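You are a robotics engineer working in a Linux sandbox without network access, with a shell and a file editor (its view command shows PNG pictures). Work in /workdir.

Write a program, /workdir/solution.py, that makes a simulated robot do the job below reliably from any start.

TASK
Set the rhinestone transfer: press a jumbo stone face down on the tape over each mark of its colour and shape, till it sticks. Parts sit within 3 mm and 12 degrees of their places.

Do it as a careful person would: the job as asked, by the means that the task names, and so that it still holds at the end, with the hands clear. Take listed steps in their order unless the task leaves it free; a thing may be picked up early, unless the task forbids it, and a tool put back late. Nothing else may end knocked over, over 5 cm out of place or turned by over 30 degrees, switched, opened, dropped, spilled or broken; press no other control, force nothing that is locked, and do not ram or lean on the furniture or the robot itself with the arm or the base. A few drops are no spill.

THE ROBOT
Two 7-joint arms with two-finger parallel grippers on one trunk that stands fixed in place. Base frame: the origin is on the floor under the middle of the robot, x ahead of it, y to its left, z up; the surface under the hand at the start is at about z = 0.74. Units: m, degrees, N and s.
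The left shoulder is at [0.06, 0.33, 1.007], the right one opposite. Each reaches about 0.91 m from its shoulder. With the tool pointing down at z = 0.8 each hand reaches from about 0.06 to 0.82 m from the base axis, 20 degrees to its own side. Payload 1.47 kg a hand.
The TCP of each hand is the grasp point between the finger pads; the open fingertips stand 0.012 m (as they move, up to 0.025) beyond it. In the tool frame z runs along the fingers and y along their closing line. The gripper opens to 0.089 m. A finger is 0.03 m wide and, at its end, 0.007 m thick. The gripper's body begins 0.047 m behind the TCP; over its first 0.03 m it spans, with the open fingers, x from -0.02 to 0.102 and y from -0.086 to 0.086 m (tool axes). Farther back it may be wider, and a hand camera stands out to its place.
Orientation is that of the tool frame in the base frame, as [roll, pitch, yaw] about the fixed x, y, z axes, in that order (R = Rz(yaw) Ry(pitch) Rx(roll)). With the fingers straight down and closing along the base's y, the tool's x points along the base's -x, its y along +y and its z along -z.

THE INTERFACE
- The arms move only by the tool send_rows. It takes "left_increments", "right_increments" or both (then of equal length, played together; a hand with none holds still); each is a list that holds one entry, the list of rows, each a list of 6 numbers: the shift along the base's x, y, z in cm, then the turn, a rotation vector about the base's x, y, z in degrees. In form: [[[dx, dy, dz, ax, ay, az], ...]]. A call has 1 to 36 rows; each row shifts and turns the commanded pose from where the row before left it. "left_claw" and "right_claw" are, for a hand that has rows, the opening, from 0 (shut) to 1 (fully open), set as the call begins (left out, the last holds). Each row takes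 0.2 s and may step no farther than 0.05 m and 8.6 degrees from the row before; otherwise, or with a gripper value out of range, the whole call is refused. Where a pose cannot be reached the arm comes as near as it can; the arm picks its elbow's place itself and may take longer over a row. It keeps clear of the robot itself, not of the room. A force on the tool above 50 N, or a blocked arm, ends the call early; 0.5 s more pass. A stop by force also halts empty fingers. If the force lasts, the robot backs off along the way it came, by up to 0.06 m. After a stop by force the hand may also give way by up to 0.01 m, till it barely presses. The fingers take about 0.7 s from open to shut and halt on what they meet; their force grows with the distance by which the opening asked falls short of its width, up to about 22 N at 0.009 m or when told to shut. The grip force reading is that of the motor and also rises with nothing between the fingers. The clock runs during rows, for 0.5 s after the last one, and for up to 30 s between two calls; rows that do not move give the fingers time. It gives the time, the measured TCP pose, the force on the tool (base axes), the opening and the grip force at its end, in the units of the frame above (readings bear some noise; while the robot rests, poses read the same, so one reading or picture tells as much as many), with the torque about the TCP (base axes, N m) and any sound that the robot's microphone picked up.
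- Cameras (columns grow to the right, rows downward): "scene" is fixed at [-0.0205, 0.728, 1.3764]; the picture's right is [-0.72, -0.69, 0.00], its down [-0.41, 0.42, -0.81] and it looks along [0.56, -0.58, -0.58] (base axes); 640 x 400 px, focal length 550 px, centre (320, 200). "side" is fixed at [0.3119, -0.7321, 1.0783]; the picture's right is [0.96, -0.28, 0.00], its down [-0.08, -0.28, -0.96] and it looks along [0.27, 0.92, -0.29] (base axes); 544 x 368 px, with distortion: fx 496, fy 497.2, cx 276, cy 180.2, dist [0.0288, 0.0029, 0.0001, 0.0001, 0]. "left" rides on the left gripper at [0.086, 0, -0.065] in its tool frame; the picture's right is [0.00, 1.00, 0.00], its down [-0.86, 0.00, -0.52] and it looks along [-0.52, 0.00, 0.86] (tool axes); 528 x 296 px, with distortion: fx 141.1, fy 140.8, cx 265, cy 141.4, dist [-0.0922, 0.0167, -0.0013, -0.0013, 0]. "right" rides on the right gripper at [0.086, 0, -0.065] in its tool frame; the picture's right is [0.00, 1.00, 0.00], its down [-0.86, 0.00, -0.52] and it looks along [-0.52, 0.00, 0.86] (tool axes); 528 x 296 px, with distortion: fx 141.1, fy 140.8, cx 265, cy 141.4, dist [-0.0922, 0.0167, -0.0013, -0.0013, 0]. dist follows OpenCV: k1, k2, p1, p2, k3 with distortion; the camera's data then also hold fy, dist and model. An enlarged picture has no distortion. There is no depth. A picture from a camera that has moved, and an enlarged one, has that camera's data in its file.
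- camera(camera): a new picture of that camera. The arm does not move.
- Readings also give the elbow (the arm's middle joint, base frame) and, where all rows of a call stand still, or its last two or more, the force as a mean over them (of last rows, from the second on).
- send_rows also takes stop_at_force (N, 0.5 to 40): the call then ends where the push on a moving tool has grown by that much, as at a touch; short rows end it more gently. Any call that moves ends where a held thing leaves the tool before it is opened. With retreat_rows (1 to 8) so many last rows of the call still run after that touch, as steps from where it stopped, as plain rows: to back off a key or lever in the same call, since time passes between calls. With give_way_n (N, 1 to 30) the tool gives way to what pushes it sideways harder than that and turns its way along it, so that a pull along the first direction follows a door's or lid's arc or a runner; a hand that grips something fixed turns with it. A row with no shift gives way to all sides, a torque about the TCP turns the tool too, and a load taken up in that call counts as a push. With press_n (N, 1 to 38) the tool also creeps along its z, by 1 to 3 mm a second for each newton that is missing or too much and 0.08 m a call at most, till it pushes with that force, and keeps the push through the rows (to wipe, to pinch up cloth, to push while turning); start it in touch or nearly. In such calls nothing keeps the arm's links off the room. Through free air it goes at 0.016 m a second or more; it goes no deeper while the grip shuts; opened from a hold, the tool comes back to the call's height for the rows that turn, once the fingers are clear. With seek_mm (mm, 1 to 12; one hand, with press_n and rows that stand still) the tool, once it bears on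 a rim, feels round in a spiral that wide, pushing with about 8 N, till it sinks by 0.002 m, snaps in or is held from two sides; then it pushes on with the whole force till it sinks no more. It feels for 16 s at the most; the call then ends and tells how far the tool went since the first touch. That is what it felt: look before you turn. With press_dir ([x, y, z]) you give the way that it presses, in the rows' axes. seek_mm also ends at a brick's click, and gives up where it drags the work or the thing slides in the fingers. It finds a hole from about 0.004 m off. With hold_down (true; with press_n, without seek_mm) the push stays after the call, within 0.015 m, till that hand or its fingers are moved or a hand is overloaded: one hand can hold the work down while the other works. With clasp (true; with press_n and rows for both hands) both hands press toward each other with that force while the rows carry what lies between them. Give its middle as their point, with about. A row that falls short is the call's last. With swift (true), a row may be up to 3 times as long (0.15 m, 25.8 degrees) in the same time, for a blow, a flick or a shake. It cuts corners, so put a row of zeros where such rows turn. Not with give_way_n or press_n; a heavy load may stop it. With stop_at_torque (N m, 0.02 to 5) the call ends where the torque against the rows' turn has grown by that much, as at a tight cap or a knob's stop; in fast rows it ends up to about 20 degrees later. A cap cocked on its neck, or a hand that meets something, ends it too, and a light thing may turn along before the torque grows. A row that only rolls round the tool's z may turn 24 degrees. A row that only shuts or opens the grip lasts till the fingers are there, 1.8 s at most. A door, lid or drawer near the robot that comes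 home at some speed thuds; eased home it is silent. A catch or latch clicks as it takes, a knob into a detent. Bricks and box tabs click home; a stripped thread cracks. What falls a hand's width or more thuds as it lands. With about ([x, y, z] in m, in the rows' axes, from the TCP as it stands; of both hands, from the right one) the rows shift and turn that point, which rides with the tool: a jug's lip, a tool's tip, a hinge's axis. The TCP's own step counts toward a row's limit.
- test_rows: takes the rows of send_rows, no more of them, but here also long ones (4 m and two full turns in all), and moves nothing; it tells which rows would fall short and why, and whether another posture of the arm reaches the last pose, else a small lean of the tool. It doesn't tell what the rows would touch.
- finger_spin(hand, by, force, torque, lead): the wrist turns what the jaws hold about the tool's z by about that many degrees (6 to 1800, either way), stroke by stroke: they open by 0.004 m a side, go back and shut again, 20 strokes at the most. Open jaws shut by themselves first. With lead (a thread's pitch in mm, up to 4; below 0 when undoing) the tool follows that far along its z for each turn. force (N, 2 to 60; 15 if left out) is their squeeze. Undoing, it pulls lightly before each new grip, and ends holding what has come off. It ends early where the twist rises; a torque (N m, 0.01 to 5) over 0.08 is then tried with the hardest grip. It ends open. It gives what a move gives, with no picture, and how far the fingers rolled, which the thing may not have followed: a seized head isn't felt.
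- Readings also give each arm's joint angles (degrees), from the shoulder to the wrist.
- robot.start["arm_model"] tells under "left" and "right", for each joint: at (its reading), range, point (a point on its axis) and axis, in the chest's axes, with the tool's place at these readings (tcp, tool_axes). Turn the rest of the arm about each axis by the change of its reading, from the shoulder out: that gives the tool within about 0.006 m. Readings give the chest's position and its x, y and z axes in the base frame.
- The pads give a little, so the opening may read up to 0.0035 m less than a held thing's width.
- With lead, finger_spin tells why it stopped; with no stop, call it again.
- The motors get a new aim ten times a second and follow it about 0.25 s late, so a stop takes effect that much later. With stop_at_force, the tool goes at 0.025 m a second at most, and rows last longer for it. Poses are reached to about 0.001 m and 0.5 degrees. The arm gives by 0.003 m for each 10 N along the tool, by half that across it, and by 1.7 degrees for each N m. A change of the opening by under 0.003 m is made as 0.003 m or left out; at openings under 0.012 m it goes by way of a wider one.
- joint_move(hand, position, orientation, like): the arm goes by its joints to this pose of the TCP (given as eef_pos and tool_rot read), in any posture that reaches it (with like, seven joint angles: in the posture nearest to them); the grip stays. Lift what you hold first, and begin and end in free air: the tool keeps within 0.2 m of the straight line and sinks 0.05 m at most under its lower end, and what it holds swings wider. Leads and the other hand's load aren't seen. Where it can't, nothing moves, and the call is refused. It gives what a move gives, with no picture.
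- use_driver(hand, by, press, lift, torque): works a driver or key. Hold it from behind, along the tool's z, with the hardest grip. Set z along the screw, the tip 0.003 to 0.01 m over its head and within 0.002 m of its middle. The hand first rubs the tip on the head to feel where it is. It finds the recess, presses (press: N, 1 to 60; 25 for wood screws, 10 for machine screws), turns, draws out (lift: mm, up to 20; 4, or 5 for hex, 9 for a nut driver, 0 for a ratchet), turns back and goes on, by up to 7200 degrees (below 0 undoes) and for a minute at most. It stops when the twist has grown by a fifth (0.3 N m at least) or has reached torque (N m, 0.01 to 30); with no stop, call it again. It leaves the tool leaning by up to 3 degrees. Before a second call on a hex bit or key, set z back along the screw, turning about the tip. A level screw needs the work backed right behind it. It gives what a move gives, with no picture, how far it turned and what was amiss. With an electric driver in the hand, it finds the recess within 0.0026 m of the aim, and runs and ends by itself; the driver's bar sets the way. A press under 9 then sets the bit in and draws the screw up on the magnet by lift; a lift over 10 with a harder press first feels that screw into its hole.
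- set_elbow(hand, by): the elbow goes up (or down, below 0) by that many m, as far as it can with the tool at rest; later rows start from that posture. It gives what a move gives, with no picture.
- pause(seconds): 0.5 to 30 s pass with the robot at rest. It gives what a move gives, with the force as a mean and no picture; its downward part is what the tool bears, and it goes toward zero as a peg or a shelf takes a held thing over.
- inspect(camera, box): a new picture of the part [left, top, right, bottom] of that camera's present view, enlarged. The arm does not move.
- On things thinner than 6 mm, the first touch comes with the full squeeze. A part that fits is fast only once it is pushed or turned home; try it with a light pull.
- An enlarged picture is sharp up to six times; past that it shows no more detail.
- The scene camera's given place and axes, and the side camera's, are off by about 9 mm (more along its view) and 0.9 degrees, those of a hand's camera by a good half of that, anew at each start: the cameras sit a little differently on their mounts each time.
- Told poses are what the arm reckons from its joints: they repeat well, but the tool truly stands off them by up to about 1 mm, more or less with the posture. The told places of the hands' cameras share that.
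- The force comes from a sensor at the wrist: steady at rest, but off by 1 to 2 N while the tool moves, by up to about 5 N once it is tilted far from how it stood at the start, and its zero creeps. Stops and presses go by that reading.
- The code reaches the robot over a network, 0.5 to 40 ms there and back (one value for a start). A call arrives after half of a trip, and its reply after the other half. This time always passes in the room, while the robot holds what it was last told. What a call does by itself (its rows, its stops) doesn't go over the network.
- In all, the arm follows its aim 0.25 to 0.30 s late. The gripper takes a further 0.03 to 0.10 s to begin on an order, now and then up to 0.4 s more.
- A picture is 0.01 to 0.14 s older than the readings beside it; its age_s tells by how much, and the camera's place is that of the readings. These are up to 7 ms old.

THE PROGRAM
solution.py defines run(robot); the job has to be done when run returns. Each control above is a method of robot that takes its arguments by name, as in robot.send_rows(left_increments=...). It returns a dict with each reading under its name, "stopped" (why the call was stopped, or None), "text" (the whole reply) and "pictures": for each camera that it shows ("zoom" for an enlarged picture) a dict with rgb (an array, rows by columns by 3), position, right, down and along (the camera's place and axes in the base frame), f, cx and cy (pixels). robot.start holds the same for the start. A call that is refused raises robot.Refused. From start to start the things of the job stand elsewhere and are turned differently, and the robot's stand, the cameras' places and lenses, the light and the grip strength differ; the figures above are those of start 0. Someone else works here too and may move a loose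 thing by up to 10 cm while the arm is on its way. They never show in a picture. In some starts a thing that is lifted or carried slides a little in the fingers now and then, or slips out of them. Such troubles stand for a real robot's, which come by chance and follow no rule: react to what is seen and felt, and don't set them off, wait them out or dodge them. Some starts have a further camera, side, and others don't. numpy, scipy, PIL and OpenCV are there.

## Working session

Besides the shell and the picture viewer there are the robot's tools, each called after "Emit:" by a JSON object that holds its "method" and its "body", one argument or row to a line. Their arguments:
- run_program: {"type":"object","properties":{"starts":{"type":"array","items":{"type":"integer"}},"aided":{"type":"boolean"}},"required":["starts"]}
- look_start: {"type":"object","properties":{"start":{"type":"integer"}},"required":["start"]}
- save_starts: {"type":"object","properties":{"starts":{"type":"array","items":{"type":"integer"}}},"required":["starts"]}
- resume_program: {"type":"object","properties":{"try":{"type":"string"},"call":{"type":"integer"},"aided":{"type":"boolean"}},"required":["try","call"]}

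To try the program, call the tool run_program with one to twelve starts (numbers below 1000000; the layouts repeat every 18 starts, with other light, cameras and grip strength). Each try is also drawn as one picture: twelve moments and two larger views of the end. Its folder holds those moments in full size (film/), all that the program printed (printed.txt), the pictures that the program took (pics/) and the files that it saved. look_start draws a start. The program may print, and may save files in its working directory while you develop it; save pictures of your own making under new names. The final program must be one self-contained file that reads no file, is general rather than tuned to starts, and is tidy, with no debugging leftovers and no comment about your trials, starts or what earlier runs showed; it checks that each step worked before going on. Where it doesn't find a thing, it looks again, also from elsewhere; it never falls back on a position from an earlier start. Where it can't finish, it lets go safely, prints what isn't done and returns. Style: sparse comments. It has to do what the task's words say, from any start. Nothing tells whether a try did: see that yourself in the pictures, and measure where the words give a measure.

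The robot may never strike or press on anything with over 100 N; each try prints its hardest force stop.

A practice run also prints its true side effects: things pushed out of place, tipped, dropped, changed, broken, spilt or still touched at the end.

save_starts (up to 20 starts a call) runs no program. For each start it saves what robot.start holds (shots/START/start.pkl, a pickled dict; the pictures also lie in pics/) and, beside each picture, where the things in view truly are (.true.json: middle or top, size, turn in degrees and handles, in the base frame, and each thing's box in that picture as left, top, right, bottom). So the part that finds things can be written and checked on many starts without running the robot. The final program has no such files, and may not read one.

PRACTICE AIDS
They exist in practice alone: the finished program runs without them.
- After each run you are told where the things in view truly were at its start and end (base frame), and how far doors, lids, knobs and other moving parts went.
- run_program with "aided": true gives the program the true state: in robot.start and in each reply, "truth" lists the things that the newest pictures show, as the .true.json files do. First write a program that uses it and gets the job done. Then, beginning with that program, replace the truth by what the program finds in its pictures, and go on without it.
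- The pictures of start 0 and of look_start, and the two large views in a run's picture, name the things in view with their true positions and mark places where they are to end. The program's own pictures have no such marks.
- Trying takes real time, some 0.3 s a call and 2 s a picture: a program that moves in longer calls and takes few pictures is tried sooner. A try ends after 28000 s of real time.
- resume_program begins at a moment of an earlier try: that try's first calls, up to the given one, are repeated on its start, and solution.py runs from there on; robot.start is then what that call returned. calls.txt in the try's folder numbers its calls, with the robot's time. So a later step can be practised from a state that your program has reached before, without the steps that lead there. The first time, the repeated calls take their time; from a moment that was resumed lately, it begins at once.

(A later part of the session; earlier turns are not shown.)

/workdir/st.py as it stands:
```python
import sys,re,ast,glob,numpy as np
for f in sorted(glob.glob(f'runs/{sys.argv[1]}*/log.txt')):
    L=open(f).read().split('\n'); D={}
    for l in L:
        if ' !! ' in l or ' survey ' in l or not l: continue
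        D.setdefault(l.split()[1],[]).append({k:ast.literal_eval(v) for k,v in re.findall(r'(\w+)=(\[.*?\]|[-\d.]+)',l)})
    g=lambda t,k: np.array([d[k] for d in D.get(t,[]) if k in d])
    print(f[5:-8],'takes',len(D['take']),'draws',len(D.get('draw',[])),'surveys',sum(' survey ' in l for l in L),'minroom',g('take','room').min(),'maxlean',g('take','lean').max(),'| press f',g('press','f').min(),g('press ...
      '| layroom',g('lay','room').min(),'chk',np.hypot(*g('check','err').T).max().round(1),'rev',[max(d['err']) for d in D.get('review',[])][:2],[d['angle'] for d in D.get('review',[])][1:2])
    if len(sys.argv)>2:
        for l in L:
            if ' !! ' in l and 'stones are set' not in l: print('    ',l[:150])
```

Emit:
{"method": "run_program", "body": {
  "starts": [11,12,14,15],
  "aided": true
}}

```text
start 11: the program ran to its end; ended at 937 s after 812 calls; force stops 0; side effects: none; picture: runs/034_start11/film.png
truly, at the start (base frame, m): pattern board middle [0.458, 0.025, 0.746], turned -178.0 degrees; jumbo orange stone middle [0.68, 0.053, 0.744], turned -89.0 degrees; jumbo orange stone middle [0.617, -0.061, 0.744], turned -128.0 degrees; jumbo orange stone middle [0.455, -0.13, 0.744], turned 149.0 degrees; jumbo orange stone middle [0.733, 0.036, 0.744], turned 21.0 degrees; jumbo orange stone middle [0.715, -0.215, 0.744], turned -92.0 degrees; jumbo orange stone middle [0.647, -0.312, 0.744], turned 162.0 degrees; jumbo orange stone middle [0.734, -0.144, 0.744], turned -3.0 degrees; jumbo orange stone middle [0.629, -0.26, 0.744], turned -31.0 degrees; jumbo blue stone middle [0.493, 0.177, 0.744], turned -111.0 degrees; jumbo blue stone middle [0.649, 0.094, 0.744], turned 70.0 degrees; jumbo blue stone middle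 [0.531, 0.219, 0.748], turned -38.0 degrees; jumbo blue stone middle [0.684, -0.019, 0.744], turned 36.0 degrees; jumbo blue stone middle [0.474, 0.293, 0.744], turned -42.0 degrees; jumbo blue stone middle [0.43, 0.412, 0.744], turned -64.0 degrees; jumbo blue stone middle [0.735, 0.32, 0.744], turned -38.0 degrees
truly, at the end (base frame, m): pattern board middle [0.481, 0.026, 0.746], turned -179.0 degrees; jumbo orange stone middle [0.461, -0.019, 0.756], turned -84.0 degrees; jumbo orange stone middle [0.405, 0.061, 0.756], turned 135.0 degrees; jumbo orange stone middle [0.406, -0.02, 0.757], turned 155.0 degrees; jumbo orange stone middle [0.46, 0.019, 0.756], turned 31.0 degrees; jumbo orange stone middle [0.434, -0.02, 0.756], turned -83.0 degrees; jumbo orange stone middle [0.405, 0.034, 0.756], turned 146.0 degrees; jumbo orange stone middle [0.433, 0.018, 0.756], turned 5.0 degrees; jumbo orange stone middle [0.406, 0.009, 0.756], turned 118.0 degrees; jumbo blue stone middle [0.497, 0.036, 0.756], turned 112.0 degrees; jumbo blue stone middle [0.526, -0.017, 0.756], turned 95.0 degrees; jumbo blue stone middle [0.497, 0.063, 0.756], turned 51.0 degrees; jumbo blue stone middle [0.555, 0.068, 0.756], turned 109.0 degrees; jumbo blue stone middle [0.498, 0.01, 0.756], turned 36.0 degrees; jumbo blue stone middle [0.499, -0.017, 0.757], turned -98.0 degrees; jumbo blue stone middle [0.539, 0.047, 0.756], turned -19.0 degrees
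[231] All 20 stones are set.
[358] kick review board=[23.2, 2.7, -0.6] control=1.0 moved=[0.1, 0.1, 0.1, 0.1, 0.0, 0.0, 0.0, 0.1, 0.1, 0.2, 0.1, 0.3, 0.1, 0.1, 0.1, 0.1, 0.0, 0.1, 0.1, 0.1, 1.2]

start 12: the program ran to its end; ended at 921 s after 807 calls; force stops 0; side effects: none; picture: runs/034_start12/film.png
truly, at the start (base frame, m): pattern board middle [0.565, -0.065, 0.746], turned -90.0 degrees; jumbo orange stone middle [0.731, -0.21, 0.744], turned -102.0 degrees; jumbo orange stone middle [0.728, -0.293, 0.744], turned 174.0 degrees; jumbo orange stone middle [0.568, -0.41, 0.744], turned -10.0 degrees; jumbo orange stone middle [0.71, -0.037, 0.744], turned -85.0 degrees; jumbo orange stone middle [0.763, -0.355, 0.744], turned -9.0 degrees; jumbo orange stone middle [0.704, -0.141, 0.744], turned -49.0 degrees; jumbo orange stone middle [0.651, -0.244, 0.744], turned 35.0 degrees; jumbo orange stone middle [0.421, -0.293, 0.744], turned 177.0 degrees; jumbo blue stone middle [0.632, 0.341, 0.744], turned 155.0 degrees; jumbo blue stone middle [0.604, 0.193, 0.748], turned -82.0 degrees; jumbo blue stone middle [0.397, -0.006, 0.744], turned -90.0 degrees; jumbo blue stone middle [0.78, 0.16, 0.744], turned 132.0 degrees; jumbo blue stone middle [0.478, 0.332, 0.744], turned -154.0 degrees; jumbo blue stone middle [0.34, 0.008, 0.744], turned 129.0 degrees; jumbo blue stone middle [0.455, 0.225, 0.744], turned -141.0 degrees
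truly, at the end (base frame, m): pattern board middle [0.588, -0.065, 0.746], turned -90.0 degrees; jumbo orange stone middle [0.632, -0.114, 0.756], turned 177.0 degrees; jumbo orange stone middle [0.633, -0.14, 0.757], turned -169.0 degrees; jumbo orange stone middle [0.551, -0.141, 0.756], turned 36.0 degrees; jumbo orange stone middle [0.632, -0.087, 0.756], turned -176.0 degrees; jumbo orange stone middle [0.594, -0.086, 0.756], turned -66.0 degrees; jumbo orange stone middle [0.594, -0.114, 0.757], turned -137.0 degrees; jumbo orange stone middle [0.606, -0.141, 0.757], turned 47.0 degrees; jumbo orange stone middle [0.579, -0.141, 0.757], turned -170.0 degrees; jumbo blue stone middle [0.632, -0.02, 0.757], turned -122.0 degrees; jumbo blue stone middle [0.626, 0.004, 0.756], turned -88.0 degrees; jumbo blue stone middle [0.591, -0.022, 0.756], turned 18.0 degrees; jumbo blue stone middle [0.548, 0.011, 0.756], turned -97.0 degrees; jumbo blue stone middle [0.606, -0.048, 0.756], turned -173.0 degrees; jumbo blue stone middle [0.632, -0.048, 0.756], turned 157.0 degrees; jumbo blue stone middle [0.579, -0.048, 0.757], turned -166.0 degrees
[231] All 20 stones are set.
[358] kick review board=[22.8, 0.9, 0.4] control=1.0 moved=[0.1, 0.1, 0.1, 0.1, 0.1, 0.1, 0.1, 0.0, 0.1, 0.1, 0.2, 0.1, 0.2, 0.2, 0.2, 0.2, 0.2, 0.2, 0.1, 0.1, 0.7]

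start 14: the program ran to its end; ended at 910 s after 822 calls; force stops 0; side effects: none; picture: runs/034_start14/film.png
truly, at the start (base frame, m): pattern board middle [0.565, -0.065, 0.746], turned -90.0 degrees; jumbo orange stone middle [0.719, -0.325, 0.744], turned 140.0 degrees; jumbo orange stone middle [0.565, -0.356, 0.748], turned -8.0 degrees; jumbo orange stone middle [0.715, -0.214, 0.744], turned -100.0 degrees; jumbo orange stone middle [0.449, -0.267, 0.744], turned -75.0 degrees; jumbo orange stone middle [0.702, -0.09, 0.744], turned -84.0 degrees; jumbo orange stone middle [0.698, -0.27, 0.744], turned 54.0 degrees; jumbo orange stone middle [0.703, -0.036, 0.744], turned 27.0 degrees; jumbo orange stone middle [0.748, -0.382, 0.744], turned 7.0 degrees; jumbo blue stone middle [0.361, 0.013, 0.744], turned 93.0 degrees; jumbo blue stone middle [0.564, 0.085, 0.744], turned 64.0 degrees; jumbo blue stone middle [0.389, 0.07, 0.744], turned -75.0 degrees; jumbo blue stone middle [0.586, 0.157, 0.748], turned -108.0 degrees; jumbo blue stone middle [0.347, 0.168, 0.744], turned -59.0 degrees; jumbo blue stone middle [0.479, 0.151, 0.744], turned 99.0 degrees; jumbo blue stone middle [0.743, 0.209, 0.744], turned 178.0 degrees
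truly, at the end (base frame, m): pattern board middle [0.534, -0.055, 0.746], turned -88.0 degrees; jumbo orange stone middle [0.581, -0.129, 0.756], turned 160.0 degrees; jumbo orange stone middle [0.5, -0.132, 0.757], turned 16.0 degrees; jumbo orange stone middle [0.543, -0.103, 0.757], turned 180.0 degrees; jumbo orange stone middle [0.527, -0.13, 0.757], turned -68.0 degrees; jumbo orange stone middle [0.58, -0.103, 0.756], turned -175.0 degrees; jumbo orange stone middle [0.554, -0.131, 0.756], turned 66.0 degrees; jumbo orange stone middle [0.58, -0.075, 0.756], turned -65.0 degrees; jumbo orange stone middle [0.541, -0.077, 0.756], turned -56.0 degrees; jumbo blue stone middle [0.536, -0.012, 0.756], turned -146.0 degrees; jumbo blue stone middle [0.512, 0.002, 0.756], turned 115.0 degrees; jumbo blue stone middle [0.497, -0.04, 0.756], turned -55.0 degrees; jumbo blue stone middle [0.577, -0.01, 0.757], turned 1.0 degrees; jumbo blue stone middle [0.551, -0.039, 0.756], turned -67.0 degrees; jumbo blue stone middle [0.542, 0.014, 0.756], turned 178.0 degrees; jumbo blue stone middle [0.492, 0.018, 0.757], turned 150.0 degrees
[237] All 20 stones are set.
[364] kick review board=[22.8, 2.6, -0.4] control=1.0 moved=[0.1, 0.2, 0.2, 0.1, 0.1, 1.2, 0.1, 0.2, 0.2, 0.2, 0.2, 0.1, 0.1, 0.1, 0.2, 0.2, 0.1, 0.2, 0.1, 0.2, 1.3]

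start 15: the program ran to its end; ended at 957 s after 852 calls; force stops 0; side effects: tr purple was pushed out of place; picture: runs/034_start15/film.png
truly, at the start (base frame, m): pattern board middle [0.565, -0.015, 0.746], turned -90.0 degrees; jumbo orange stone middle [0.734, -0.254, 0.744], turned -2.0 degrees; jumbo orange stone middle [0.378, -0.004, 0.744], turned -163.0 degrees; jumbo orange stone middle [0.354, -0.17, 0.744], turned -167.0 degrees; jumbo orange stone middle [0.42, -0.211, 0.744], turned -29.0 degrees; jumbo orange stone middle [0.695, -0.104, 0.744], turned 32.0 degrees; jumbo orange stone middle [0.59, -0.357, 0.744], turned -27.0 degrees; jumbo orange stone middle [0.718, -0.163, 0.744], turned 35.0 degrees; jumbo orange stone middle [0.389, -0.05, 0.744], turned -92.0 degrees; jumbo blue stone middle [0.668, 0.307, 0.744], turned 24.0 degrees; jumbo blue stone middle [0.538, 0.194, 0.748], turned -55.0 degrees; jumbo blue stone middle [0.532, 0.386, 0.744], turned -38.0 degrees; jumbo blue stone middle [0.704, -0.056, 0.744], turned -20.0 degrees; jumbo blue stone middle [0.721, 0.328, 0.744], turned -174.0 degrees; jumbo blue stone middle [0.711, 0.041, 0.744], turned 176.0 degrees; jumbo blue stone middle [0.434, 0.035, 0.744], turned 12.0 degrees
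truly, at the end (base frame, m): pattern board middle [0.588, -0.014, 0.746], turned -90.0 degrees; jumbo orange stone middle [0.596, -0.036, 0.756], turned -77.0 degrees; jumbo orange stone middle [0.634, -0.09, 0.756], turned -155.0 degrees; jumbo orange stone middle [0.607, -0.089, 0.756], turned -170.0 degrees; jumbo orange stone middle [0.579, -0.09, 0.756], turned -30.0 degrees; jumbo orange stone middle [0.633, -0.063, 0.756], turned -59.0 degrees; jumbo orange stone middle [0.595, -0.063, 0.756], turned -72.0 degrees; jumbo orange stone middle [0.633, -0.035, 0.756], turned -50.0 degrees; jumbo orange stone middle [0.552, -0.09, 0.757], turned -107.0 degrees; jumbo blue stone middle [0.599, 0.055, 0.756], turned 80.0 degrees; jumbo blue stone middle [0.548, 0.061, 0.756], turned 70.0 degrees; jumbo blue stone middle [0.552, 0.002, 0.757], turned -61.0 degrees; jumbo blue stone middle [0.568, 0.044, 0.756], turned -39.0 degrees; jumbo blue stone middle [0.626, 0.054, 0.756], turned 163.0 degrees; jumbo blue stone middle [0.633, 0.029, 0.756], turned -76.0 degrees; jumbo blue stone middle [0.579, 0.002, 0.756], turned 24.0 degrees
[76] Trying again: a blue round stone is not where it was.
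[114] Trying again: a blue round stone is not where it was.
[267] All 20 stones are set.
[394] kick review board=[21.3, 1.2, 1.2] control=1.0 moved=[0.2, 0.3, 0.4, 0.4, 0.5, 0.4, 0.6, 0.5, 0.5, 0.4, 0.3, 0.2, 0.2, 0.2, 0.4, 0.3, 0.3, 0.4, 0.4, 0.3, 1.9]
```

```bash
cd /workdir; python3 st.py 034 v; grep -c "touched=1" runs/034*/log.txt; grep -c " lay " runs/034*/log.txt
```

```text
034_start11 takes 21 draws 0 surveys 2 minroom 5.0 maxlean 6.0 | press f 6.5 8.6 z -1.0 -0.4 side 4.5 | layroom 3.0 chk 1.2 rev [1.5, 1.7] [[-2.9, -1.5]]
034_start12 takes 21 draws 0 surveys 2 minroom 4.1 maxlean 7.0 | press f 6.7 8.8 z -0.9 -0.2 side 4.6 | layroom 3.3 chk 1.6 rev [1.3, 1.2] [[1.0, -0.4]]
034_start14 takes 21 draws 0 surveys 2 minroom 1.4 maxlean 14.0 | press f 5.8 10.9 z -1.1 -0.3 side 5.4 | layroom 2.9 chk 1.3 rev [1.3, 1.3] [[-1.9, -1.6]]
034_start15 takes 21 draws 0 surveys 3 minroom 3.0 maxlean 4.0 | press f 6.5 10.1 z -0.9 0.0 side 5.6 | layroom 2.5 chk 1.6 rev [1.6, 1.7] [[-1.7, -0.3]]
     [76] !! Trying again: a blue round stone is not where it was.
     [114] !! Trying again: a blue round stone is not where it was.
runs/034_start11/log.txt:1
runs/034_start12/log.txt:0
runs/034_start14/log.txt:0
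runs/034_start15/log.txt:0
runs/034_start11/log.txt:22
runs/034_start12/log.txt:20
runs/034_start14/log.txt:22
runs/034_start15/log.txt:20
```

```bash
cd /workdir && for f in runs/034_start15 runs/034_start12 runs/034_start11 runs/027_start8; do echo $f; grep survey $f/log.txt | sed -E 's/ (b|o|g)[rd][0-9]+\([^)]*\)//g'; done
```

```text
runs/034_start15
[45] survey pr6(529,-279,3) pr6(600,-239,4) pr4(679,156,6)
[147] survey pr4(680,156,6) pr6(599,-239,5) pr6(528,-279,4)
[349] survey pr8(599,-238,5) pr5(528,-278,4)
runs/034_start12
[45] survey pr6(529,-329,3) pr5(600,-289,4) pr4(681,106,4)
[313] survey pr5(601,-289,3) pr3(681,106,4)
runs/034_start11
[45] survey pr6(599,-190,4) pr4(681,205,3) pr6(528,-229,4)
[313] survey pr4(681,205,4) pr5(528,-230,4)
runs/027_start8
[45] survey pr6(600,-190,4) pr4(681,205,5) pr6(528,-229,4)
[356] survey pr6(529,-229,5) pr4(681,205,5)
```

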